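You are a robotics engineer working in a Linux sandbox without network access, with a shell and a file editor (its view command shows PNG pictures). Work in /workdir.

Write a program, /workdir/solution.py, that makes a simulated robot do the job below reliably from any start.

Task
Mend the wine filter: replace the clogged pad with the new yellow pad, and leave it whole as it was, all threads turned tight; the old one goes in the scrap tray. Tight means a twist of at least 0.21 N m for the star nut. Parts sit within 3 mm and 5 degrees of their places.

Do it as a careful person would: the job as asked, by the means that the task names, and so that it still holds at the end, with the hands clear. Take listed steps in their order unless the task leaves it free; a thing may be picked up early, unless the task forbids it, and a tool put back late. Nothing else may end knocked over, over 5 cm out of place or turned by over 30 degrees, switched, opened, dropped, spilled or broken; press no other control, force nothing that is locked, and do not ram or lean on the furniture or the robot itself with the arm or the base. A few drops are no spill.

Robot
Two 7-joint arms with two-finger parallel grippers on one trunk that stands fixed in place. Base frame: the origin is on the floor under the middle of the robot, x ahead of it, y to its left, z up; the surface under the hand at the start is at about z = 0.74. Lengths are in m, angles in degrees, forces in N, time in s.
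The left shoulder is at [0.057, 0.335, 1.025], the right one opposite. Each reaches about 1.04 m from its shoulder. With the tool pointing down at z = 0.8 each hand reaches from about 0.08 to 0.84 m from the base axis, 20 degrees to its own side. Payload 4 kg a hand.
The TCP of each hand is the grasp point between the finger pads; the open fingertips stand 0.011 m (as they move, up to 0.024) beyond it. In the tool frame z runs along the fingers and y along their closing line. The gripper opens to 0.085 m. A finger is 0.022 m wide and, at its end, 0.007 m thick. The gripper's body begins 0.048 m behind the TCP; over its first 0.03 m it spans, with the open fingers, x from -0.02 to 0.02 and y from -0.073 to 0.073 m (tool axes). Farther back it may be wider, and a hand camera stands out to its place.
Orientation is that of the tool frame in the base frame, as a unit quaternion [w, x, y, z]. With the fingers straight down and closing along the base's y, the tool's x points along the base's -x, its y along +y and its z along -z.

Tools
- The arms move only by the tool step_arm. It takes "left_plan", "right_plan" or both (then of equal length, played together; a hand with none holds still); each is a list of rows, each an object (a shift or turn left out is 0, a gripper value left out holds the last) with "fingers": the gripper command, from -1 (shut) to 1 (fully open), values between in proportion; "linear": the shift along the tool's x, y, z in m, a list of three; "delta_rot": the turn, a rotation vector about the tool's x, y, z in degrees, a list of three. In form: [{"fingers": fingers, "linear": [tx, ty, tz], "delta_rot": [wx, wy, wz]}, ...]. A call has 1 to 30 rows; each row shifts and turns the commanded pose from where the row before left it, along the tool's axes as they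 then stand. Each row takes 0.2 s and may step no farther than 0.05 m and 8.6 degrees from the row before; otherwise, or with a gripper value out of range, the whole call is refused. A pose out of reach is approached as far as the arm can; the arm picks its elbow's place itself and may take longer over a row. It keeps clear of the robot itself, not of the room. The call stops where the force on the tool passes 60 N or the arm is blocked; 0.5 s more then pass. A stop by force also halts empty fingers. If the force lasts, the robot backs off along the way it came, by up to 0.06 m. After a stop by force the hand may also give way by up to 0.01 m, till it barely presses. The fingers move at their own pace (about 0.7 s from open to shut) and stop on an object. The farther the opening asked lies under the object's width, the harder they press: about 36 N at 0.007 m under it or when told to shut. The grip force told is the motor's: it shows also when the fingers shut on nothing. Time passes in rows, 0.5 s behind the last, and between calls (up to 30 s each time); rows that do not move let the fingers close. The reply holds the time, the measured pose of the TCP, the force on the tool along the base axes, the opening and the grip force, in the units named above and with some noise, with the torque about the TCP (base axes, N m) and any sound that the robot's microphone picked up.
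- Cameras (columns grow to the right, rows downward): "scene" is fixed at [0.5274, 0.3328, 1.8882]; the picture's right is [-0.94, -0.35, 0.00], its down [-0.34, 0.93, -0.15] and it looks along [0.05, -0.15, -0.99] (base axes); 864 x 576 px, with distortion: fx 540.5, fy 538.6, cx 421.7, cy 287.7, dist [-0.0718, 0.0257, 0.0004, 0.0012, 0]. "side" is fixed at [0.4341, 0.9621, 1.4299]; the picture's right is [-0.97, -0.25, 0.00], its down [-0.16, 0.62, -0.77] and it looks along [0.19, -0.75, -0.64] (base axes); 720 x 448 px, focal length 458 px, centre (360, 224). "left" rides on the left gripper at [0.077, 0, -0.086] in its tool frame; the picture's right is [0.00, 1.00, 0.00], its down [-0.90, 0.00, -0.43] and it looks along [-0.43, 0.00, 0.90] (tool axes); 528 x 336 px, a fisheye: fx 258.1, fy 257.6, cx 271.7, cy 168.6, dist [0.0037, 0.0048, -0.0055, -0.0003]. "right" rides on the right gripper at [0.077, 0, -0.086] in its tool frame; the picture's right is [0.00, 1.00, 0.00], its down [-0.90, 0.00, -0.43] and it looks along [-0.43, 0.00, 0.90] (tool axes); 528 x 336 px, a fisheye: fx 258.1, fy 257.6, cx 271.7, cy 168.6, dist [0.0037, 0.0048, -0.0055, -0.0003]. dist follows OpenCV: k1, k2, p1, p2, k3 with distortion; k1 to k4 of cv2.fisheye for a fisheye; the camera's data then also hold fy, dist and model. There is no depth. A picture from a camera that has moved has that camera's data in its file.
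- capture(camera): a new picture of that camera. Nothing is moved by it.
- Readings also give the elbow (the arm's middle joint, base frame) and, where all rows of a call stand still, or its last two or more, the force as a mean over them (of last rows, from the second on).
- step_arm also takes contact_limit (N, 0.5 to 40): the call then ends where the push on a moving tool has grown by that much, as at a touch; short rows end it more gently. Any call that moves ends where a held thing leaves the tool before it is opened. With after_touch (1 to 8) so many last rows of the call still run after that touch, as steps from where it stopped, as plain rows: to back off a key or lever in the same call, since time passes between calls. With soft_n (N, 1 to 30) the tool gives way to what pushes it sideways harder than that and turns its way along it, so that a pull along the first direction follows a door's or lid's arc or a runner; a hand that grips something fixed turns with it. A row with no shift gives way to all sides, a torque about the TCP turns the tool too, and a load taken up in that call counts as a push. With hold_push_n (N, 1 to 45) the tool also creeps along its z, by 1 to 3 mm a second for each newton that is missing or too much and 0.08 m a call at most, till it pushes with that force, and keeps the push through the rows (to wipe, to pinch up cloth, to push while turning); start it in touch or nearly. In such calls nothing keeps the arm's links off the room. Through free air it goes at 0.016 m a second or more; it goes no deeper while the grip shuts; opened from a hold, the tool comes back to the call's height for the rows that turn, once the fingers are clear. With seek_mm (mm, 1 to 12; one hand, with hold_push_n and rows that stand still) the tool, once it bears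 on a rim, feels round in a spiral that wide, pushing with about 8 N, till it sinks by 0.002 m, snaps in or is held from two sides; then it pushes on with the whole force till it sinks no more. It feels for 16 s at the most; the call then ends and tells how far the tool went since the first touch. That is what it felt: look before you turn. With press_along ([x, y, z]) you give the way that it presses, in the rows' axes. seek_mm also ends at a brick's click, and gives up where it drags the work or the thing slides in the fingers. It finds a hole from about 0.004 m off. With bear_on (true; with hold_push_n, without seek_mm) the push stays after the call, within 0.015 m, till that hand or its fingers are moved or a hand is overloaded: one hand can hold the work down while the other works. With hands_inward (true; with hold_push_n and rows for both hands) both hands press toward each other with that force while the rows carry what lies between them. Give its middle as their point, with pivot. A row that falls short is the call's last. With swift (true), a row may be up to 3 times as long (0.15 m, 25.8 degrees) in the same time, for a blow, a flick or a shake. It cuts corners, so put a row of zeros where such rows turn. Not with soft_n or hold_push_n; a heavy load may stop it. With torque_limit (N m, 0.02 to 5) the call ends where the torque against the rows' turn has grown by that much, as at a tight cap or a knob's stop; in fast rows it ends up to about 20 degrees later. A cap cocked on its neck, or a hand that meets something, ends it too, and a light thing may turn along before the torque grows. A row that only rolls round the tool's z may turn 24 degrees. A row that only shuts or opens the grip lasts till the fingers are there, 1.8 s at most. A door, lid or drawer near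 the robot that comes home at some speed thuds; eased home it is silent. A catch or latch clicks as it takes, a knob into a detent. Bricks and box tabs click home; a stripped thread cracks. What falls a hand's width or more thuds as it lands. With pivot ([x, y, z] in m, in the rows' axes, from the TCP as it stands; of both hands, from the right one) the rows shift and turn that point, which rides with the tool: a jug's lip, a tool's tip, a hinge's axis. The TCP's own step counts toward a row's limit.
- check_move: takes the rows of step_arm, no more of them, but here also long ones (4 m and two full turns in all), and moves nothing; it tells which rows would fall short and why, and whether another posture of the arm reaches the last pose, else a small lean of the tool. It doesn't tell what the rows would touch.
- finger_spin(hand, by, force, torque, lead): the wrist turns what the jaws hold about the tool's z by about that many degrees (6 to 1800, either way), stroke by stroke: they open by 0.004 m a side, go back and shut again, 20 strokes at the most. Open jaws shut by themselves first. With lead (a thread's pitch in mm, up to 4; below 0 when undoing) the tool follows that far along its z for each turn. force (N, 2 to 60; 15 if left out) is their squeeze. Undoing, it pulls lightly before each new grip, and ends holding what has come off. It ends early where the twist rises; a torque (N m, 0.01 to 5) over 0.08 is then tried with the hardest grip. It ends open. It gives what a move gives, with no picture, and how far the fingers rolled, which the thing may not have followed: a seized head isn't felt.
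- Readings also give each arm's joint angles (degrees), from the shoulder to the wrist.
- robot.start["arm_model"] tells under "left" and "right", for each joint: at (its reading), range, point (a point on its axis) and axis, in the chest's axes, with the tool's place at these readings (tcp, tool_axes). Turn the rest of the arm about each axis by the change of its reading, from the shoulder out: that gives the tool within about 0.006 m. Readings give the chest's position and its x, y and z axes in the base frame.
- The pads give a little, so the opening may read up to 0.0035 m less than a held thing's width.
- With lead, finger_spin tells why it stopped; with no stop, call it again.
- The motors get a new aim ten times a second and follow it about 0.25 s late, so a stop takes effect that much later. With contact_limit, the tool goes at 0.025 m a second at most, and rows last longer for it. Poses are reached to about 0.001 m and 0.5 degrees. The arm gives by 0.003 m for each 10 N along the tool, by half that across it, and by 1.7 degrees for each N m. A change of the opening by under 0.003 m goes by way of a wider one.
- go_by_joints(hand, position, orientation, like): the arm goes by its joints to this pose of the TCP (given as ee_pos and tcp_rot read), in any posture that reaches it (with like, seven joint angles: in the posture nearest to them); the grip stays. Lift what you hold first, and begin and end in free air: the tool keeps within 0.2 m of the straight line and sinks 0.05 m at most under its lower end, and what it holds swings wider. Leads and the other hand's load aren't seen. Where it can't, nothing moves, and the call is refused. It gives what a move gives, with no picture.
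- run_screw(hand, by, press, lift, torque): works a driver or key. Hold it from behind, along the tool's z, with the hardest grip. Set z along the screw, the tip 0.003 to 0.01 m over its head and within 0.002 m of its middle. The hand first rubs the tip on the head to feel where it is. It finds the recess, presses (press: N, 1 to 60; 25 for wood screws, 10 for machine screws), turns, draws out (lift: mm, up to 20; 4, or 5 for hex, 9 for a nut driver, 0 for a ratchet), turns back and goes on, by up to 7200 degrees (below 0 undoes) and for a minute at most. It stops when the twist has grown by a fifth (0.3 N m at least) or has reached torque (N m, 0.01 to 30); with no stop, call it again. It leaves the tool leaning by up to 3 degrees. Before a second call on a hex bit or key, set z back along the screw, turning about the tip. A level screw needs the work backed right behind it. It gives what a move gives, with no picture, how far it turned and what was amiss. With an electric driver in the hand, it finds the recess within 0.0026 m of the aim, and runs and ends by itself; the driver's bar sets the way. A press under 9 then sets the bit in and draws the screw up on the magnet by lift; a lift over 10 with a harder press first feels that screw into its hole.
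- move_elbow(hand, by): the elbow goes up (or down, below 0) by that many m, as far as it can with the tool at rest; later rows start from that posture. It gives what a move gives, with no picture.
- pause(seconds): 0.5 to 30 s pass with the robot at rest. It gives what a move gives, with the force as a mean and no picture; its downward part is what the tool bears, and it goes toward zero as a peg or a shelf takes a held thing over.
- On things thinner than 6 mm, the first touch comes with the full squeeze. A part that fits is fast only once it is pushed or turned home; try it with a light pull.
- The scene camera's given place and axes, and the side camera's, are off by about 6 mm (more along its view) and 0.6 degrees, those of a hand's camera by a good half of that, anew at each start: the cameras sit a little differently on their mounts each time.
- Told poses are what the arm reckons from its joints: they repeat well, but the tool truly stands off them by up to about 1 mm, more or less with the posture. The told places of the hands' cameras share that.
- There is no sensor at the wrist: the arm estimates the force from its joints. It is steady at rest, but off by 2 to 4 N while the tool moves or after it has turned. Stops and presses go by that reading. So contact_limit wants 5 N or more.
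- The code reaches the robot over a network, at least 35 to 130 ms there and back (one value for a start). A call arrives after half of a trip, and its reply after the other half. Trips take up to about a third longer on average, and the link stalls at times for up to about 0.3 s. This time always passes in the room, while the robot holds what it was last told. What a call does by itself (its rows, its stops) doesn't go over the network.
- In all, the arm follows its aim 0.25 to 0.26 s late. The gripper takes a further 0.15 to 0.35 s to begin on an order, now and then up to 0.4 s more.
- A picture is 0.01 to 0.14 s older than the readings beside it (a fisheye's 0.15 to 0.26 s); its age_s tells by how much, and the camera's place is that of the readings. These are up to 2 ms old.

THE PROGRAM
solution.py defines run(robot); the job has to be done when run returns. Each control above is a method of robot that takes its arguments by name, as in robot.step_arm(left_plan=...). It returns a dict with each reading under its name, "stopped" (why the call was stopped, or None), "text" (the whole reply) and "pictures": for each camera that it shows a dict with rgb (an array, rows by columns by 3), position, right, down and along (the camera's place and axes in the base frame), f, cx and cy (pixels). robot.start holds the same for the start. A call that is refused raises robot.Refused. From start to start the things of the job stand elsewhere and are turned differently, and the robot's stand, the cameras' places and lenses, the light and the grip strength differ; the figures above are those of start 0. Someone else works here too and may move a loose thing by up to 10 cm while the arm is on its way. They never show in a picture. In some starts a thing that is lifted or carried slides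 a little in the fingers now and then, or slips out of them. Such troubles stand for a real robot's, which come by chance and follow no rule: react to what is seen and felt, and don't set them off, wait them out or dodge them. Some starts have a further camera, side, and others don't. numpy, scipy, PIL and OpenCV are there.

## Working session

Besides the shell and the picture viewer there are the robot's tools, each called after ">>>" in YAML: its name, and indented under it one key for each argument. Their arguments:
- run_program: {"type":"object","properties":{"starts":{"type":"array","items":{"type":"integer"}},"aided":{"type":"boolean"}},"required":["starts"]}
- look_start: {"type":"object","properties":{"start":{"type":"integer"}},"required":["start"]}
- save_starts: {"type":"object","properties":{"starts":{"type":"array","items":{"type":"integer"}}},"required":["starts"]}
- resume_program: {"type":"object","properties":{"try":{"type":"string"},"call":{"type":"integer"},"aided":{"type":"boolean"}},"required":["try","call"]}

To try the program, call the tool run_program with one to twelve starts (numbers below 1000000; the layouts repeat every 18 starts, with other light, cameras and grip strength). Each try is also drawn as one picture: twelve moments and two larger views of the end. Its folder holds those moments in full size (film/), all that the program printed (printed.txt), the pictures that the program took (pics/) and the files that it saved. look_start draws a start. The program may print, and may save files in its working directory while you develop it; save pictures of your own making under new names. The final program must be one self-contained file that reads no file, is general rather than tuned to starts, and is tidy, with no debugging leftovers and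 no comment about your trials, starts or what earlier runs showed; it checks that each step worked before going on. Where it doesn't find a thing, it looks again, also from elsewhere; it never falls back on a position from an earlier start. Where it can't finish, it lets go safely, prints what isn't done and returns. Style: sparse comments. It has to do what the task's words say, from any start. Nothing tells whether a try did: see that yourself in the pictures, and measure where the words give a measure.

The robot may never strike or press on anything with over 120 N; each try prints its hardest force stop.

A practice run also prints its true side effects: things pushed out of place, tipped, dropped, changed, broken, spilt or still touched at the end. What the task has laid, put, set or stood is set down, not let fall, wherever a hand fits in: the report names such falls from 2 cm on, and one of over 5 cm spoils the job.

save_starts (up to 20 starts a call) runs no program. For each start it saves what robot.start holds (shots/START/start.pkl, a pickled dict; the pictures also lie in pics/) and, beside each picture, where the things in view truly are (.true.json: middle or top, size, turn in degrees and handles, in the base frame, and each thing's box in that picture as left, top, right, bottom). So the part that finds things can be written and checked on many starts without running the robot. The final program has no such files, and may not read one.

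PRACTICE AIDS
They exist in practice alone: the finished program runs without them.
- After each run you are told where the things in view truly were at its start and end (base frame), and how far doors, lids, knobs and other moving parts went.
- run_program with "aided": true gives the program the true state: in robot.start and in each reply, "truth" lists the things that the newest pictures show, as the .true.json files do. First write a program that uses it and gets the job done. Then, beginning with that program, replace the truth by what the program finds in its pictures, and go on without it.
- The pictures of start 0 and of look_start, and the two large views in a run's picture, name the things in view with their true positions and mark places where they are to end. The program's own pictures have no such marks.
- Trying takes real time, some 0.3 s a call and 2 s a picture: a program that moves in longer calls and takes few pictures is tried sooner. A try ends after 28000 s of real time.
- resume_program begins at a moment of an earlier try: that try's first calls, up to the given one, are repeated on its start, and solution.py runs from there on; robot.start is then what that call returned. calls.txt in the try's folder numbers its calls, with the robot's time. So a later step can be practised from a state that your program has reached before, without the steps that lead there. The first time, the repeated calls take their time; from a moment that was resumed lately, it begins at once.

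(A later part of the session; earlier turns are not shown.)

>>> run_program:
  starts: [11,17,4,5,15,19,21,24,26,27,34,20]
  aided: true

```text
start 11: the program ran to its end; ended at 848 s after 495 calls; force stops 0; side effects: none; picture: runs/021_start11/film.png
truly, at the start (base frame, m): filter base middle [0.663, 0.169, 0.78], turned -115.0 degrees; yellow pad middle [0.519, 0.47, 0.764], turned -91.0 degrees; red filter plate middle [0.675, 0.164, 0.786], turned -115.0 degrees; white pad middle [0.675, 0.164, 0.794], turned -115.0 degrees; filter head middle [0.675, 0.164, 0.832], turned -115.0 degrees; star nut middle [0.705, 0.227, 0.821], turned -115.0 degrees; star nut middle [0.646, 0.1, 0.821], turned -115.0 degrees; clogged pad middle [0.675, 0.164, 0.778], turned -115.0 degrees; scrap top [0.531, -0.149, 0.744], turned -94.0 degrees; scrap tray middle [0.531, -0.149, 0.751], turned -94.0 degrees; pad board middle [0.594, 0.469, 0.751], turned -91.0 degrees
truly, at the end (base frame, m): filter base middle [0.663, 0.169, 0.78], turned -115.0 degrees; yellow pad middle [0.676, 0.163, 0.778], turned -115.0 degrees; red filter plate middle [0.675, 0.164, 0.786], turned -115.0 degrees; white pad middle [0.675, 0.164, 0.794], turned -115.0 degrees; filter head middle [0.675, 0.163, 0.832], turned -116.0 degrees; star nut middle [0.705, 0.227, 0.821], turned 137.0 degrees; star nut middle [0.646, 0.1, 0.821], turned 99.0 degrees; clogged pad middle [0.532, -0.149, 0.746], turned -94.0 degrees; scrap top [0.532, -0.15, 0.744], turned -94.0 degrees; muslin middle [0.35, -0.533, 0.759], its own corners [[0.255, -0.573, 0.741], [0.298, -0.5, 0.741], [0.403, -0.509, 0.741], [0.344, -0.604, 0.742]], 23% lying open; blue glass cloth middle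 [0.525, -0.557, 0.76], its own corners [[0.523, -0.56, 0.741], [0.569, -0.44, 0.758], [0.577, -0.485, 0.771], [0.427, -0.613, 0.741]], 22% lying open; pad board middle [0.594, 0.469, 0.751], turned -91.0 degrees
END 1436.4192707538605

start 17: the program ran to its end; ended at 875 s after 507 calls; force stops 0; side effects: none; picture: runs/021_start17/film.png
truly, at the start (base frame, m): filter base middle [0.514, 0.14, 0.78], turned -103.0 degrees; yellow pad middle [0.536, 0.455, 0.764], turned -97.0 degrees; red filter plate middle [0.527, 0.137, 0.786], turned -103.0 degrees; white pad middle [0.527, 0.137, 0.794], turned -103.0 degrees; filter head middle [0.527, 0.137, 0.832], turned -103.0 degrees; star nut middle [0.543, 0.205, 0.821], turned -103.0 degrees; star nut middle [0.511, 0.069, 0.821], turned -103.0 degrees; clogged pad middle [0.527, 0.137, 0.778], turned -103.0 degrees; scrap top [0.556, -0.183, 0.744], turned -86.0 degrees; pad board middle [0.61, 0.446, 0.751], turned -97.0 degrees; scrap tray middle [0.556, -0.183, 0.751], turned -86.0 degrees
truly, at the end (base frame, m): filter base middle [0.514, 0.14, 0.78], turned -103.0 degrees; yellow pad middle [0.527, 0.137, 0.778], turned -104.0 degrees; red filter plate middle [0.527, 0.137, 0.786], turned -103.0 degrees; white pad middle [0.527, 0.136, 0.794], turned -103.0 degrees; filter head middle [0.527, 0.136, 0.832], turned -103.0 degrees; star nut middle [0.543, 0.205, 0.821], turned 144.0 degrees; star nut middle [0.511, 0.069, 0.821], turned 83.0 degrees; clogged pad middle [0.56, -0.181, 0.746], turned -86.0 degrees; scrap top [0.557, -0.184, 0.744], turned -86.0 degrees; muslin middle [0.35, -0.583, 0.759], its own corners [[0.255, -0.623, 0.741], [0.298, -0.55,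 0.741], [0.403, -0.558, 0.741], [0.344, -0.654, 0.742]], 23% lying open; blue glass cloth middle [0.526, -0.607, 0.76], its own corners [[0.523, -0.61, 0.741], [0.57, -0.49, 0.758], [0.578, -0.535, 0.771], [0.427, -0.663, 0.741]], 22% lying open; pad board middle [0.61, 0.446, 0.751], turned -97.0 degrees
END 1374.5910489559174

start 4: the program ran to its end; ended at 904 s after 551 calls; force stops 0; side effects: none; picture: runs/021_start4/film.png
truly, at the start (base frame, m): filter base middle [0.645, 0.164, 0.78], turned -121.0 degrees; yellow pad middle [0.575, 0.457, 0.764], turned -80.0 degrees; red filter plate middle [0.657, 0.157, 0.786], turned -121.0 degrees; white pad middle [0.657, 0.157, 0.794], turned -121.0 degrees; filter head middle [0.657, 0.157, 0.832], turned -121.0 degrees; star nut middle [0.693, 0.217, 0.821], turned -121.0 degrees; star nut middle [0.62, 0.098, 0.821], turned -121.0 degrees; clogged pad middle [0.657, 0.157, 0.778], turned -121.0 degrees; scrap top [0.584, -0.141, 0.744], turned -97.0 degrees; pad board middle [0.649, 0.469, 0.751], turned -80.0 degrees; scrap tray middle [0.584, -0.141, 0.751], turned -97.0 degrees
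truly, at the end (base frame, m): filter base middle [0.645, 0.164, 0.78], turned -121.0 degrees; yellow pad middle [0.658, 0.158, 0.778], turned -122.0 degrees; red filter plate middle [0.658, 0.157, 0.786], turned -122.0 degrees; white pad middle [0.658, 0.157, 0.794], turned -122.0 degrees; filter head middle [0.659, 0.158, 0.832], turned -121.0 degrees; star nut middle [0.693, 0.217, 0.821], turned 175.0 degrees; star nut middle [0.469, 0.053, 0.754], turned -175.0 degrees; clogged pad middle [0.586, -0.14, 0.746], turned -97.0 degrees; scrap top [0.584, -0.142, 0.744], turned -97.0 degrees; muslin middle [0.4, -0.533, 0.759], its own corners [[0.305, -0.573, 0.741], [0.348, -0.5, 0.741], [0.453, -0.509, 0.741], [0.394, -0.604, 0.742]], 23% lying open; blue glass cloth middle [0.575, -0.557, 0.76], its own corners [[0.573, -0.56, 0.741], [0.619, -0.44, 0.758], [0.627, -0.485, 0.771], [0.477, -0.613, 0.741]], 22% lying open; pad board middle [0.649, 0.469, 0.751], turned -80.0 degrees
FAILED 12 screw on the second nut Trouble('the second star nut cannot be picked up')

start 5: the program ran to its end; ended at 837 s after 490 calls; force stops 0; side effects: none; picture: runs/021_start5/film.png
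truly, at the start (base frame, m): filter base middle [0.644, 0.177, 0.78], turned -112.0 degrees; yellow pad middle [0.609, 0.46, 0.764], turned -87.0 degrees; red filter plate middle [0.656, 0.172, 0.786], turned -112.0 degrees; white pad middle [0.656, 0.172, 0.794], turned -112.0 degrees; filter head middle [0.656, 0.172, 0.832], turned -112.0 degrees; star nut middle [0.682, 0.237, 0.821], turned -112.0 degrees; star nut middle [0.631, 0.107, 0.821], turned -112.0 degrees; clogged pad middle [0.656, 0.172, 0.778], turned -112.0 degrees; scrap top [0.625, -0.166, 0.744], turned -108.0 degrees; scrap tray middle [0.625, -0.166, 0.751], turned -108.0 degrees; pad board middle [0.684, 0.464, 0.751], turned -87.0 degrees
truly, at the end (base frame, m): filter base middle [0.644, 0.177, 0.78], turned -112.0 degrees; yellow pad middle [0.656, 0.171, 0.778], turned -112.0 degrees; red filter plate middle [0.657, 0.171, 0.786], turned -111.0 degrees; white pad middle [0.658, 0.171, 0.794], turned -112.0 degrees; filter head middle [0.658, 0.171, 0.832], turned -112.0 degrees; star nut middle [0.682, 0.237, 0.821], turned 139.0 degrees; star nut middle [0.631, 0.107, 0.821], turned 96.0 degrees; clogged pad middle [0.619, -0.156, 0.746], turned -108.0 degrees; scrap top [0.625, -0.167, 0.744], turned -108.0 degrees; muslin middle [0.4, -0.533, 0.759], its own corners [[0.305, -0.573, 0.741], [0.348, -0.5, 0.741], [0.453, -0.508, 0.741], [0.394, -0.604, 0.742]], 23% lying open; blue glass cloth middle [0.576, -0.557, 0.76], its own corners [[0.573, -0.56, 0.741], [0.62, -0.44, 0.758], [0.628, -0.485, 0.771], [0.477, -0.613, 0.741]], 22% lying open; pad board middle [0.684, 0.464, 0.751], turned -87.0 degrees
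END 1350.7919194698334

start 15: the program ran to its end; ended at 870 s after 521 calls; force stops 0; side effects: none; picture: runs/021_start15/film.png
truly, at the start (base frame, m): filter base middle [0.614, 0.218, 0.78], turned -101.0 degrees; yellow pad middle [0.598, 0.515, 0.764], turned -85.0 degrees; red filter plate middle [0.627, 0.215, 0.786], turned -101.0 degrees; white pad middle [0.627, 0.215, 0.794], turned -101.0 degrees; filter head middle [0.627, 0.215, 0.832], turned -101.0 degrees; star nut middle [0.641, 0.284, 0.821], turned -101.0 degrees; star nut middle [0.614, 0.147, 0.821], turned -101.0 degrees; clogged pad middle [0.627, 0.215, 0.778], turned -101.0 degrees; scrap top [0.625, -0.074, 0.744], turned -99.0 degrees; scrap tray middle [0.625, -0.074, 0.751], turned -99.0 degrees; pad board middle [0.673, 0.522, 0.751], turned -85.0 degrees
truly, at the end (base frame, m): filter base middle [0.614, 0.218, 0.78], turned -101.0 degrees; yellow pad middle [0.628, 0.216, 0.778], turned -101.0 degrees; red filter plate middle [0.627, 0.216, 0.786], turned -101.0 degrees; white pad middle [0.627, 0.215, 0.794], turned -101.0 degrees; filter head middle [0.627, 0.214, 0.832], turned -101.0 degrees; star nut middle [0.641, 0.284, 0.821], turned 141.0 degrees; star nut middle [0.614, 0.147, 0.821], turned 88.0 degrees; clogged pad middle [0.627, -0.072, 0.746], turned -99.0 degrees; scrap top [0.625, -0.074, 0.744], turned -99.0 degrees; muslin middle [0.4, -0.483, 0.759], its own corners [[0.305, -0.523, 0.741], [0.348, -0.45, 0.741], [0.453, -0.458, 0.741], [0.394, -0.554, 0.742]], 23% lying open; blue glass cloth middle [0.576, -0.507, 0.76], its own corners [[0.573, -0.51, 0.741], [0.62, -0.39, 0.758], [0.628, -0.435, 0.771], [0.477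, -0.563, 0.741]], 22% lying open
Starting the step again: the white pad has slipped.
Starting the step again: the white pad has slipped.
END 1381.3492543697357

start 19: the program ran to its end; ended at 891 s after 521 calls; force stops 0; side effects: none; picture: runs/021_start19/film.png
truly, at the start (base frame, m): filter base middle [0.642, 0.093, 0.78], turned -99.0 degrees; yellow pad middle [0.513, 0.385, 0.764], turned -99.0 degrees; red filter plate middle [0.655, 0.091, 0.786], turned -99.0 degrees; white pad middle [0.655, 0.091, 0.794], turned -99.0 degrees; filter head middle [0.655, 0.091, 0.832], turned -99.0 degrees; star nut middle [0.666, 0.161, 0.821], turned -99.0 degrees; star nut middle [0.645, 0.022, 0.821], turned -99.0 degrees; clogged pad middle [0.655, 0.091, 0.778], turned -99.0 degrees; scrap top [0.571, -0.205, 0.744], turned -92.0 degrees; pad board middle [0.588, 0.374, 0.751], turned -99.0 degrees; scrap tray middle [0.571, -0.205, 0.751], turned -92.0 degrees
truly, at the end (base frame, m): filter base middle [0.642, 0.093, 0.78], turned -99.0 degrees; yellow pad middle [0.656, 0.091, 0.778], turned -98.0 degrees; red filter plate middle [0.654, 0.091, 0.786], turned -99.0 degrees; white pad middle [0.655, 0.092, 0.794], turned -99.0 degrees; filter head middle [0.656, 0.09, 0.832], turned -98.0 degrees; star nut middle [0.666, 0.161, 0.821], turned 125.0 degrees; star nut middle [0.645, 0.022, 0.821], turned 80.0 degrees; clogged pad middle [0.573, -0.205, 0.746], turned -92.0 degrees; scrap top [0.572, -0.206, 0.744], turned -92.0 degrees; muslin middle [0.35, -0.633, 0.759], its own corners [[0.255, -0.673, 0.741], [0.298, -0.6, 0.741], [0.403, -0.609, 0.741], [0.344, -0.704, 0.742]], 23% lying open; pad board middle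 [0.588, 0.374, 0.751], turned -99.0 degrees; blue glass cloth middle [0.525, -0.657, 0.76], its own corners [[0.523, -0.66, 0.741], [0.569, -0.54, 0.758], [0.577, -0.585, 0.771], [0.427, -0.713, 0.741]], 22% lying open
END 1428.0559611320496

start 21: the program ran to its end; ended at 863 s after 498 calls; force stops 0; side effects: none; picture: runs/021_start21/film.png
truly, at the start (base frame, m): filter base middle [0.68, 0.15, 0.78], turned -97.0 degrees; yellow pad middle [0.593, 0.457, 0.764], turned -99.0 degrees; red filter plate middle [0.693, 0.148, 0.786], turned -97.0 degrees; white pad middle [0.693, 0.148, 0.794], turned -97.0 degrees; filter head middle [0.693, 0.148, 0.832], turned -97.0 degrees; star nut middle [0.701, 0.218, 0.821], turned -97.0 degrees; star nut middle [0.685, 0.079, 0.821], turned -97.0 degrees; clogged pad middle [0.693, 0.148, 0.778], turned -97.0 degrees; scrap top [0.628, -0.15, 0.744], turned -95.0 degrees; scrap tray middle [0.628, -0.15, 0.751], turned -95.0 degrees; pad board middle [0.668, 0.446, 0.751], turned -99.0 degrees
truly, at the end (base frame, m): filter base middle [0.68, 0.15, 0.78], turned -96.0 degrees; yellow pad middle [0.694, 0.148, 0.778], turned -96.0 degrees; red filter plate middle [0.694, 0.147, 0.786], turned -96.0 degrees; white pad middle [0.694, 0.148, 0.794], turned -97.0 degrees; filter head middle [0.694, 0.147, 0.832], turned -97.0 degrees; star nut middle [0.701, 0.218, 0.821], turned 131.0 degrees; star nut middle [0.685, 0.079, 0.821], turned 101.0 degrees; clogged pad middle [0.63, -0.15, 0.746], turned -95.0 degrees; scrap top [0.629, -0.151, 0.744], turned -95.0 degrees; muslin middle [0.4, -0.533, 0.759], its own corners [[0.305, -0.573, 0.741], [0.348, -0.5, 0.741], [0.453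, -0.508, 0.741], [0.394, -0.604, 0.742]], 23% lying open; blue glass cloth middle [0.576, -0.557, 0.76], its own corners [[0.573, -0.56, 0.741], [0.62, -0.44, 0.758], [0.628, -0.485, 0.771], [0.477, -0.613, 0.741]], 22% lying open; pad board middle [0.668, 0.446, 0.751], turned -99.0 degrees
END 1391.9588072299957

start 24: the program ran to its end; ended at 939 s after 525 calls; force stops 0; side effects: none; picture: runs/021_start24/film.png
truly, at the start (base frame, m): filter base middle [0.657, 0.109, 0.78], turned -93.0 degrees; yellow pad middle [0.541, 0.392, 0.764], turned -81.0 degrees; red filter plate middle [0.671, 0.108, 0.786], turned -93.0 degrees; white pad middle [0.671, 0.108, 0.794], turned -93.0 degrees; filter head middle [0.671, 0.108, 0.832], turned -93.0 degrees; star nut middle [0.674, 0.178, 0.821], turned -93.0 degrees; star nut middle [0.667, 0.038, 0.821], turned -93.0 degrees; clogged pad middle [0.671, 0.108, 0.778], turned -93.0 degrees; scrap top [0.554, -0.174, 0.744], turned -104.0 degrees; scrap tray middle [0.554, -0.174, 0.751], turned -104.0 degrees
truly, at the end (base frame, m): filter base middle [0.658, 0.109, 0.78], turned -93.0 degrees; yellow pad middle [0.672, 0.108, 0.778], turned -93.0 degrees; red filter plate middle [0.671, 0.107, 0.786], turned -93.0 degrees; white pad middle [0.672, 0.108, 0.794], turned -93.0 degrees; filter head middle [0.672, 0.107, 0.832], turned -93.0 degrees; star nut middle [0.674, 0.178, 0.821], turned 126.0 degrees; star nut middle [0.668, 0.038, 0.821], turned 84.0 degrees; clogged pad middle [0.553, -0.176, 0.746], turned -104.0 degrees; scrap top [0.555, -0.175, 0.744], turned -104.0 degrees; muslin middle [0.35, -0.583, 0.759], its own corners [[0.255, -0.623, 0.741],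 [0.298, -0.55, 0.741], [0.403, -0.559, 0.741], [0.344, -0.654, 0.742]], 23% lying open; blue glass cloth middle [0.525, -0.607, 0.76], its own corners [[0.523, -0.61, 0.741], [0.569, -0.49, 0.758], [0.577, -0.535, 0.771], [0.427, -0.663, 0.741]], 22% lying open; pad board middle [0.615, 0.404, 0.751], turned -81.0 degrees
Starting the step again: the clogged pad has slipped.
END 1465.966625213623

start 26: the program ran to its end; ended at 899 s after 529 calls; force stops 0; side effects: none; picture: runs/021_start26/film.png
truly, at the start (base frame, m): filter base middle [0.657, 0.109, 0.78], turned -94.0 degrees; yellow pad middle [0.527, 0.379, 0.764], turned -87.0 degrees; red filter plate middle [0.67, 0.108, 0.786], turned -94.0 degrees; white pad middle [0.67, 0.108, 0.794], turned -94.0 degrees; filter head middle [0.67, 0.108, 0.832], turned -94.0 degrees; star nut middle [0.674, 0.178, 0.821], turned -94.0 degrees; star nut middle [0.666, 0.038, 0.821], turned -94.0 degrees; clogged pad middle [0.67, 0.108, 0.778], turned -94.0 degrees; scrap top [0.57, -0.172, 0.744], turned -98.0 degrees; scrap tray middle [0.57, -0.172, 0.751], turned -98.0 degrees
truly, at the end (base frame, m): filter base middle [0.657, 0.109, 0.78], turned -94.0 degrees; yellow pad middle [0.67, 0.107, 0.778], turned -94.0 degrees; red filter plate middle [0.67, 0.108, 0.786], turned -94.0 degrees; white pad middle [0.671, 0.108, 0.794], turned -93.0 degrees; filter head middle [0.671, 0.107, 0.832], turned -94.0 degrees; star nut middle [0.675, 0.178, 0.821], turned 134.0 degrees; star nut middle [0.666, 0.038, 0.821], turned 114.0 degrees; clogged pad middle [0.57, -0.173, 0.746], turned -98.0 degrees; scrap top [0.57, -0.172, 0.744], turned -98.0 degrees; muslin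 middle [0.35, -0.583, 0.759], its own corners [[0.255, -0.623, 0.741], [0.298, -0.55, 0.741], [0.403, -0.558, 0.741], [0.344, -0.654, 0.742]], 23% lying open; blue glass cloth middle [0.526, -0.607, 0.76], its own corners [[0.523, -0.61, 0.741], [0.57, -0.49, 0.758], [0.578, -0.535, 0.771], [0.427, -0.663, 0.741]], 22% lying open; pad board middle [0.602, 0.383, 0.751], turned -87.0 degrees
END 1526.5123636722565

start 27: the program ran to its end; ended at 914 s after 534 calls; force stops 0; side effects: none; picture: runs/021_start27/film.png
truly, at the start (base frame, m): filter base middle [0.672, 0.172, 0.78], turned -113.0 degrees; yellow pad middle [0.593, 0.443, 0.764], turned -86.0 degrees; red filter plate middle [0.684, 0.167, 0.786], turned -113.0 degrees; white pad middle [0.684, 0.167, 0.794], turned -113.0 degrees; filter head middle [0.684, 0.167, 0.832], turned -113.0 degrees; star nut middle [0.712, 0.231, 0.821], turned -113.0 degrees; star nut middle [0.656, 0.102, 0.821], turned -113.0 degrees; clogged pad middle [0.684, 0.167, 0.778], turned -113.0 degrees; scrap top [0.584, -0.122, 0.744], turned -77.0 degrees; scrap tray middle [0.584, -0.122, 0.751], turned -77.0 degrees
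truly, at the end (base frame, m): filter base middle [0.671, 0.172, 0.78], turned -113.0 degrees; yellow pad middle [0.683, 0.167, 0.778], turned -114.0 degrees; red filter plate middle [0.683, 0.166, 0.786], turned -114.0 degrees; white pad middle [0.683, 0.167, 0.794], turned -113.0 degrees; filter head middle [0.683, 0.166, 0.832], turned -113.0 degrees; star nut middle [0.712, 0.231, 0.821], turned 132.0 degrees; star nut middle [0.656, 0.102, 0.821], turned 130.0 degrees; clogged pad middle [0.585, -0.121, 0.746], turned -78.0 degrees; scrap top [0.584, -0.122, 0.744], turned -77.0 degrees; muslin middle [0.4, -0.533, 0.759], its own corners [[0.305, -0.573, 0.741], [0.348, -0.5, 0.741], [0.453, -0.509, 0.741], [0.394, -0.604, 0.742]], 23% lying open; blue glass cloth middle [0.575, -0.557, 0.76], its own corners [[0.573, -0.56, 0.741], [0.619, -0.44, 0.758], [0.627, -0.485, 0.771], [0.477, -0.613, 0.741]], 22% lying open; pad board middle [0.667, 0.448, 0.751], turned -86.0 degrees
END 1451.9047720432281

start 34: the program ran to its end; ended at 848 s after 519 calls; force stops 0; side effects: none; picture: runs/021_start34/film.png
truly, at the start (base frame, m): filter base middle [0.597, 0.187, 0.78], turned -96.0 degrees; yellow pad middle [0.569, 0.474, 0.764], turned -87.0 degrees; red filter plate middle [0.61, 0.186, 0.786], turned -96.0 degrees; white pad middle [0.61, 0.186, 0.794], turned -96.0 degrees; filter head middle [0.61, 0.186, 0.832], turned -96.0 degrees; star nut middle [0.618, 0.255, 0.821], turned -96.0 degrees; star nut middle [0.602, 0.116, 0.821], turned -96.0 degrees; clogged pad middle [0.61, 0.186, 0.778], turned -96.0 degrees; scrap top [0.625, -0.152, 0.744], turned -68.0 degrees; pad board middle [0.644, 0.478, 0.751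], turned -87.0 degrees; scrap tray middle [0.625, -0.152, 0.751], turned -68.0 degrees
truly, at the end (base frame, m): filter base middle [0.596, 0.187, 0.78], turned -96.0 degrees; yellow pad middle [0.61, 0.185, 0.778], turned -96.0 degrees; red filter plate middle [0.609, 0.185, 0.786], turned -96.0 degrees; white pad middle [0.609, 0.186, 0.794], turned -96.0 degrees; filter head middle [0.609, 0.185, 0.832], turned -96.0 degrees; star nut middle [0.617, 0.255, 0.821], turned 138.0 degrees; star nut middle [0.602, 0.116, 0.821], turned 100.0 degrees; clogged pad middle [0.628, -0.152, 0.746], turned -68.0 degrees; scrap top [0.626, -0.153, 0.744], turned -68.0 degrees; muslin middle [0.4, -0.533, 0.759], its own corners [[0.305, -0.573, 0.741], [0.348, -0.5, 0.741], [0.453, -0.509, 0.741], [0.394, -0.604, 0.742]], 23% lying open; blue glass cloth middle [0.575, -0.557, 0.76], its own corners [[0.573, -0.56, 0.741], [0.619, -0.44, 0.758], [0.627, -0.485, 0.771], [0.477, -0.613, 0.741]], 22% lying open; pad board middle [0.644, 0.478, 0.751], turned -87.0 degrees
END 1376.9371619224548

start 20: the program ran to its end; ended at 511 s after 302 calls; force stops 0; side effects: none; picture: runs/021_start20/film.png
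truly, at the start (base frame, m): filter base middle [0.526, 0.166, 0.78], turned -55.0 degrees; yellow pad middle [0.559, 0.486, 0.764], turned -89.0 degrees; red filter plate middle [0.537, 0.174, 0.786], turned -55.0 degrees; white pad middle [0.537, 0.174, 0.794], turned -55.0 degrees; filter head middle [0.537, 0.174, 0.832], turned -55.0 degrees; star nut middle [0.497, 0.231, 0.821], turned -55.0 degrees; star nut middle [0.578, 0.117, 0.821], turned -55.0 degrees; clogged pad middle [0.537, 0.174, 0.778], turned -55.0 degrees; scrap top [0.572, -0.156, 0.744], turned -69.0 degrees; scrap tray middle [0.572, -0.156, 0.751], turned -69.0 degrees
truly, at the end (base frame, m): filter base middle [0.526, 0.166, 0.78], turned -55.0 degrees; yellow pad middle [0.559, 0.486, 0.764], turned -89.0 degrees; red filter plate middle [0.374, -0.128, 0.746], turned -90.0 degrees; white pad middle [0.692, 0.489, 0.764], turned -89.0 degrees; filter head middle [0.401, 0.471, 0.776], turned 91.0 degrees; star nut middle [0.416, 0.292, 0.753], turned 5.0 degrees; star nut middle [0.436, 0.052, 0.753], turned -55.0 degrees; clogged pad middle [0.677, 0.151, 0.764], turned 0.0 degrees; scrap top [0.572, -0.156, 0.744], turned -69.0 degrees; muslin middle [0.35, -0.533, 0.759], its own corners [[0.255, -0.573, 0.741], [0.298, -0.5, 0.741], [0.403, -0.509, 0.741], [0.344, -0.604, 0.742]], 23% lying open; blue glass cloth middle [0.525, -0.557, 0.76], its own corners [[0.523, -0.56, 0.741], [0.569, -0.44, 0.758], [0.577, -0.485, 0.771], [0.427, -0.613, 0.741]], 22% lying open; pad board middle [0.634, 0.488, 0.751], turned -89.0 degrees
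FAILED 6 put the clogged pad in the scrap tray Trouble('the scrap tray cannot be made out')
```

```bash
cd /workdir; grep -n "STAGE 12" -A75 runs/021_start4/log.txt | cut -c1-210
```

```text
545:STAGE 12 screw on the second nut at call 445
546-  #446 move<travel<locate t751/1240 (504.1 40.4 829.7|118.82 t0.1) j1 16 j7 8 F[ 0.1  1.2 -1.5] T-0.15 w44.8/0  
547-  #447 rest<look<locate<pick t752/1240 (504.1 40.6 829.7|118.82 t0.1) j1 16 j7 8 F[ 0.2  0.8 -1. ] T-0.13 w44.8/0  
548-  #448 capture
549-    spot second star nut (502.6 43.4 766.0|179.24 t180.0) n41 sh0.76 exp (504.7 40.2 740.0|118.96 t0.0) [([0.693, 0.217, 0.821], 175.0, 0), ([0.505, 0.041, 0.753], -60.0, 0)]
550-  #449 move<travel<take t760/1250 (486.9 17.8 785.0|-120.84 t45.2) j1 65 j7 -131 F[-1.9  2.3 -1.2] T-0.34 w45.6/0  
551-  #450 move<settle<take t760/1250 (486.9 18.0 785.2|-120.84 t44.9) j1 65 j7 -131 F[-2.6  2.9 -0.9] T-0.43 w45.6/0  
552-  #451 move<settle<take t761/1251 (486.6 18.1 786.5|-120.84 t44.9) j1 65 j7 -131 F[-1.9  2.4 -1.7] T-0.38 w45.6/0  
553-  #452 move<settle<take t762/1252 (487.8 17.6 786.4|-120.84 t44.9) j1 65 j7 -131 F[-0.8  2.2 -0.2] T-0.32 w45.6/0  
554-  #453 move<lower<take t764/1254 (498.3 35.4 765.5|-120.84 t44.9) j1 64 j7 -132 F[-0.9 -0.1  0.1] T0.06 w45.6/0  
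555-  #454 grip<take<turn_over t765/1255 (498.4 35.8 766.4|-120.90 t45.0) j1 64 j7 -132 F[-0.4  0.1 -0.8] T0.10 w28.4/36  
556-  #455 move<take<turn_over t766/1258 (498.6 35.7 790.9|-120.84 t44.9) j1 63 j7 -131 F[-0.6  0.4 -1.6] T-0.07 w28.4/36  
557-  #456 rest<look<take<turn_over t767/1259 (498.4 35.9 790.7|-120.90 t45.0) j1 63 j7 -131 F[-0.7  0.2 -1.3] T-0.05 w28.4/36  
558-  #457 capture
559-    refit second star nut [  -8.78    0.09   29.89 -132.93   76.22  -47.23] n21 sh0.84  (502.8 41.4 796.4|179.28 t174.2) [([0.693, 0.217, 0.821], 175.0, 0), ([0.502, 0.043, 0.777], -60.0, 0)]
560-  #458 move<travel<set_down t774/1269 (512.5 60.3 853.9|85.79 t36.3) j1 33 j7 29 F[-0.4 -4.1 -3.1] T0.09 w28.4/36  
561-  #459 move<travel<set_down t776/1272 (515.7 63.7 792.2|58.49 t50.7) j1 41 j7 30 F[-0.5 -3.1 -1. ] T0.30 w28.4/36  
562-  #460 rest<look<set_down<turn_over t777/1273 (515.7 64.3 791.8|58.46 t50.6) j1 41 j7 30 F[ 0.1 -2.8 -2.3] T0.35 w28.4/36  
563-  #461 capture
564-    refit second star nut [  -6.16    0.11   32.02 -142.11   80.95  -32.71] n28 sh0.80  (513.0 59.4 787.4|-23.20 t103.2) [([0.693, 0.217, 0.821], 175.0, 0), ([0.523, 0.077, 0.786], 153.0, 96)]
565-  #462 move<set_down<turn_over t778/1276 (516.5 63.2 778.3|58.58 t62.3) j1 47 j7 28 F[-0.5 -1.2  6. ] T0.32 w28.4/36  
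566-  #463 move<lower<set_down t779/1278 (517.0 63.1 776.8|58.25 t61.7) j1 47 j7 28 F[2.2 1.  3.5] T0.21 w28.4/36 stopped in row 2 (left hand): the force on the tool changed by as much as was asked; the command
567-  #464 move<lower<set_down t780/1279 (517.9 63.4 776.3|58.32 t61.4) j1 47 j7 28 F[-2.8  0.6  1.5] T-0.35 w28.4/36 stopped in row 3 (left hand): the force on the tool changed by as much as was asked; the com
568-  #465 grip<release<set_down t782/1280 (518.0 63.3 776.3|58.32 t61.4) j1 47 j7 28 F[-1.3  1.4  2.5] T-0.23 w41.6/0  
569-  #466 slide<release<set_down t783/1281 (496.4 29.0 797.1|58.41 t61.8) j1 51 j7 30 F[-0.4  1.4 -2. ] T-0.13 w41.6/0  
570-  #467 move<travel<sightings t786/1283 (521.0 67.0 989.8|60.15 t2.0) j1 3 j7 68 F[-1.2  1.4  1.4] T-0.08 w41.6/0  
571-  #468 rest<look<sightings<survey t787/1283 (521.0 67.0 989.4|60.15 t2.0) j1 3 j7 68 F[-1.4  1.7  0.4] T-0.08 w41.6/0  
572-  #469 capture
573-    spot second star nut (548.5 90.6 754.5|-69.40 t90.0) n60 sh1.00 exp False [([0.693, 0.217, 0.821], 175.0, 0), ([0.535, 0.087, 0.754], 112.0, 90)]
574-  #470 move<travel<locate t790/1287 (539.1 87.6 830.0|50.71 t2.1) j1 0 j7 73 F[-0.8  1.9  1. ] T0.00 w41.6/0  
575-  #471 rest<look<locate<pick t790/1288 (539.2 87.4 830.9|50.66 t2.0) j1 0 j7 73 F[-2.2  0.2  0.3] T0.01 w41.6/0  
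576-  #472 capture
577-    spot second star nut (547.9 90.9 754.5|-68.21 t90.0) n61 sh1.00 exp (548.5 90.6 754.5|-69.40 t90.0) [([0.693, 0.217, 0.821], 175.0, 0), ([0.535, 0.087, 0.754], 112.0, 90)]
578-  #473 move<travel<take t793/1292 (531.5 83.3 795.7|21.65 t2.2) j1 -1 j7 96 F[-1.6  0.9  0.1] T-0.01 w47.5/0  
579-  #474 move<settle<take t794/1292 (531.5 83.3 795.3|21.77 t2.1) j1 -1 j7 96 F[-1.3  0.3  0. ] T-0.02 w47.5/0  
580-  #475 move<settle<take t794/1293 (530.5 84.2 796.0|21.90 t0.7) j1 -0 j7 94 F[-1.7  2.4 -1.2] T-0.03 w47.5/0  
581-  #476 move<settle<take t795/1293 (530.3 83.0 797.3|21.90 t0.3) j1 0 j7 94 F[ 0.2  1.2 -1.1] T-0.01 w47.5/0  
582-  #477 move<lower<take t797/1295 (528.7 84.0 766.8|21.90 t0.3) j1 1 j7 93 F[-0.8  0.4  0.8] T0.01 w47.5/0  
583-  #478 grip<take<turn_over t799/1296 (528.7 84.0 767.1|21.90 t0.3) j1 1 j7 93 F[-0.5  0.8  0.3] T0.02 w32.7/36  
584-  #479 move<take<turn_over t800/1297 (529.1 83.4 792.6|21.90 t0.3) j1 0 j7 94 F[-1.8  0.  -0.4] T-0.02 w32.7/36  
585-  #480 rest<look<take<turn_over t802/1298 (528.8 83.4 791.8|21.90 t0.3) j1 0 j7 94 F[-1.8  0.7 -0.8] T0.01 w32.7/36  
586-  #481 capture
587-    refit second star nut [  20.11    0.04   18.85  111.16  -29.73 -110.53] n26 sh0.93  (547.3 90.7 779.9|-68.12 t90.2) [([0.693, 0.217, 0.821], 175.0, 0), ([0.534, 0.087, 0.779], 111.0, 90)]
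588-  #482 move<travel<set_down t804/1302 (465.4 43.0 797.0|22.01 t0.7) j1 6 j7 84 F[-2.1  0.   1.1] T-0.01 w32.7/36  
589-  #483 rest<look<set_down<turn_over t804/1303 (465.6 43.1 796.8|22.01 t0.7) j1 6 j7 84 F[-1.8  0.4  1. ] T-0.01 w32.7/36  
590-  #484 capture
591-    refit second star nut [  20.13    0.07   18.8   111.58  -29.79 -110.11] n28 sh1.00  (484.2 50.5 784.7|-67.75 t90.3) [([0.693, 0.217, 0.821], 175.0, 0), ([0.471, 0.046, 0.784], 111.0, 90)]
592-  #485 move<set_down<turn_over t805/1305 (466.1 43.2 780.8|21.90 t1.1) j1 6 j7 84 F[ 0.1 -0.6  1.8] T-0.04 w32.7/36  
593-  #486 move<lower<set_down t807/1306 (466.1 42.7 767.0|22.01 t1.1) j1 6 j7 83 F[-0.7  2.3  4. ] T0.07 w32.7/36  
594-  #487 grip<release<set_down t808/1307 (465.8 42.8 767.0|21.89 t1.3) j1 6 j7 83 F[ 0.3  0.4 -1.2] T0.03 w46.4/0  
595-  #488 slide<release<set_down t809/1308 (466.1 43.4 809.3|22.01 t1.1) j1 5 j7 85 F[-1.1  0.4 -1.7] T-0.01 w46.4/0  
596-  #489 move<travel<locate t813/1311 (471.9 45.9 832.8|111.51 t0.1) j1 15 j7 12 F[ 1.8  1.5 -0.1] T-0.17 w46.4/0  
597-  #490 rest<look<locate<pick t814/1311 (472.3 46.3 833.1|111.51 t0.1) j1 15 j7 12 F[-0.6  0.6  0.7] T-0.17 w46.4/0  
598-  #491 capture
599-    spot second star nut (484.4 49.7 754.5|-68.95 t90.0) n60 sh0.91 exp (484.6 50.1 754.5|-68.21 t90.0) [([0.693, 0.217, 0.821], 175.0, 0), ([0.471, 0.046, 0.754], 112.0, 90)]
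600-  #492 move<travel<take t819/1316 (493.4 52.8 787.9|20.85 t45.4) j1 -1 j7 118 F[-0.4 -0.2 -0.3] T-0.01 w46.4/0  
601-  #493 move<settle<take t819/1317 (493.4 53.3 787.6|20.90 t45.2) j1 -1 j7 118 F[1.1 1.7 0.1] T0.13 w46.4/0  
602-  #494 move<lower<take t821/1318 (473.9 45.6 766.5|20.82 t45.3) j1 -2 j7 116 F[-1.3  0.   0.1] T0.09 w46.4/0  
603-  #495 grip<take<turn_over t823/1320 (473.8 45.7 766.5|20.82 t45.3) j1 -2 j7 116 F[-2.8 -0.7  0.8] T0.06 w32.7/36  
604-  #496 move<take<turn_over t824/1321 (473.9 45.8 791.3|20.81 t45.2) j1 -2 j7 115 F[-0.5  1.1 -1. ] T0.02 w32.7/36  
605-  #497 rest<look<take<turn_over t826/1322 (473.8 45.7 790.9|20.82 t45.3) j1 -2 j7 115 F[-1.5  0.4 -1.3] T0.01 w32.7/35  
606-  #498 capture
607-    refit second star nut [ 17.1    0.23  29.72 152.85 -40.7  -59.5 ] n38 sh0.95  (485.0 50.1 778.4|-65.00 t92.2) [([0.693, 0.217, 0.821], 175.0, 0), ([0.471, 0.045, 0.779], 111.0, 90)]
608-  #499 move<travel<set_down t829/1327 (453.6 37.3 764.9|21.05 t43.1) j1 40 j7 22 F[-5.8 -1.4  9.3] T0.08 w32.7/35  
609-  #500 rest<look<set_down<turn_over t830/1328 (453.6 37.3 764.9|21.05 t43.1) j1 40 j7 22 F[-5.5 -1.1  9.7] T0.09 w32.7/36  
610-  #501 capture
611-    refit second star nut [ 17.4    0.28  29.7  154.13 -41.12 -57.34] n37 sh0.93  (465.8 42.5 775.3|-9.03 t177.8) [([0.693, 0.217, 0.821], 175.0, 0), ([0.465, 0.043, 0.762], 171.0, 178)]
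612-  #502 move<set_down<turn_over t831/1331 (453.8 37.4 764.9|21.10 t42.6) j1 39 j7 22 F[-11.6   6.3  40.9] T-0.10 w32.7/36  
613-  #503 move<lower<set_down t832/1332 (454.4 36.6 765.0|21.04 t42.6) j1 40 j7 23 F[-0.7  0.   0. ] T0.00 w32.7/36 stopped in row 2 (left hand): the force on the tool changed by as much as was asked; the comm
614-  #504 grip<release<set_down t834/1333 (455.0 37.9 763.9|21.18 t42.6) j1 40 j7 22 F[ 2.   1.1 -1.1] T-0.02 w45.6/0  
615-  #505 slide<release<set_down t835/1334 (425.6 26.9 798.0|21.10 t42.6) j1 42 j7 24 F[-0.4 -1.2 -3. ] T-0.04 w45.6/0  
616-  #506 move<travel<sightings t838/1336 (461.8 40.7 989.7|60.18 t2.1) j1 6 j7 58 F[ 2.2 -0.3 -1.3] T-0.06 w45.6/0  
617-  #507 rest<look<sightings<survey t839/1337 (461.7 40.5 989.8|60.02 t2.1) j1 6 j7 58 F[ 2.   0.6 -1.6] T-0.07 w45.6/0  
618-  #508 capture
619-    spot second star nut (465.3 44.9 740.0|-9.16 t0.0) n58 sh1.00 exp False [([0.693, 0.217, 0.821], 175.0, 0), ([0.465, 0.049, 0.753], 171.0, 180)]
620-  #509 move<travel<locate t842/1340 (464.7 44.8 830.3|110.77 t1.6) j1 15 j7 7 F[1.1 1.1 0.3] T-0.05 w45.6/0  
```

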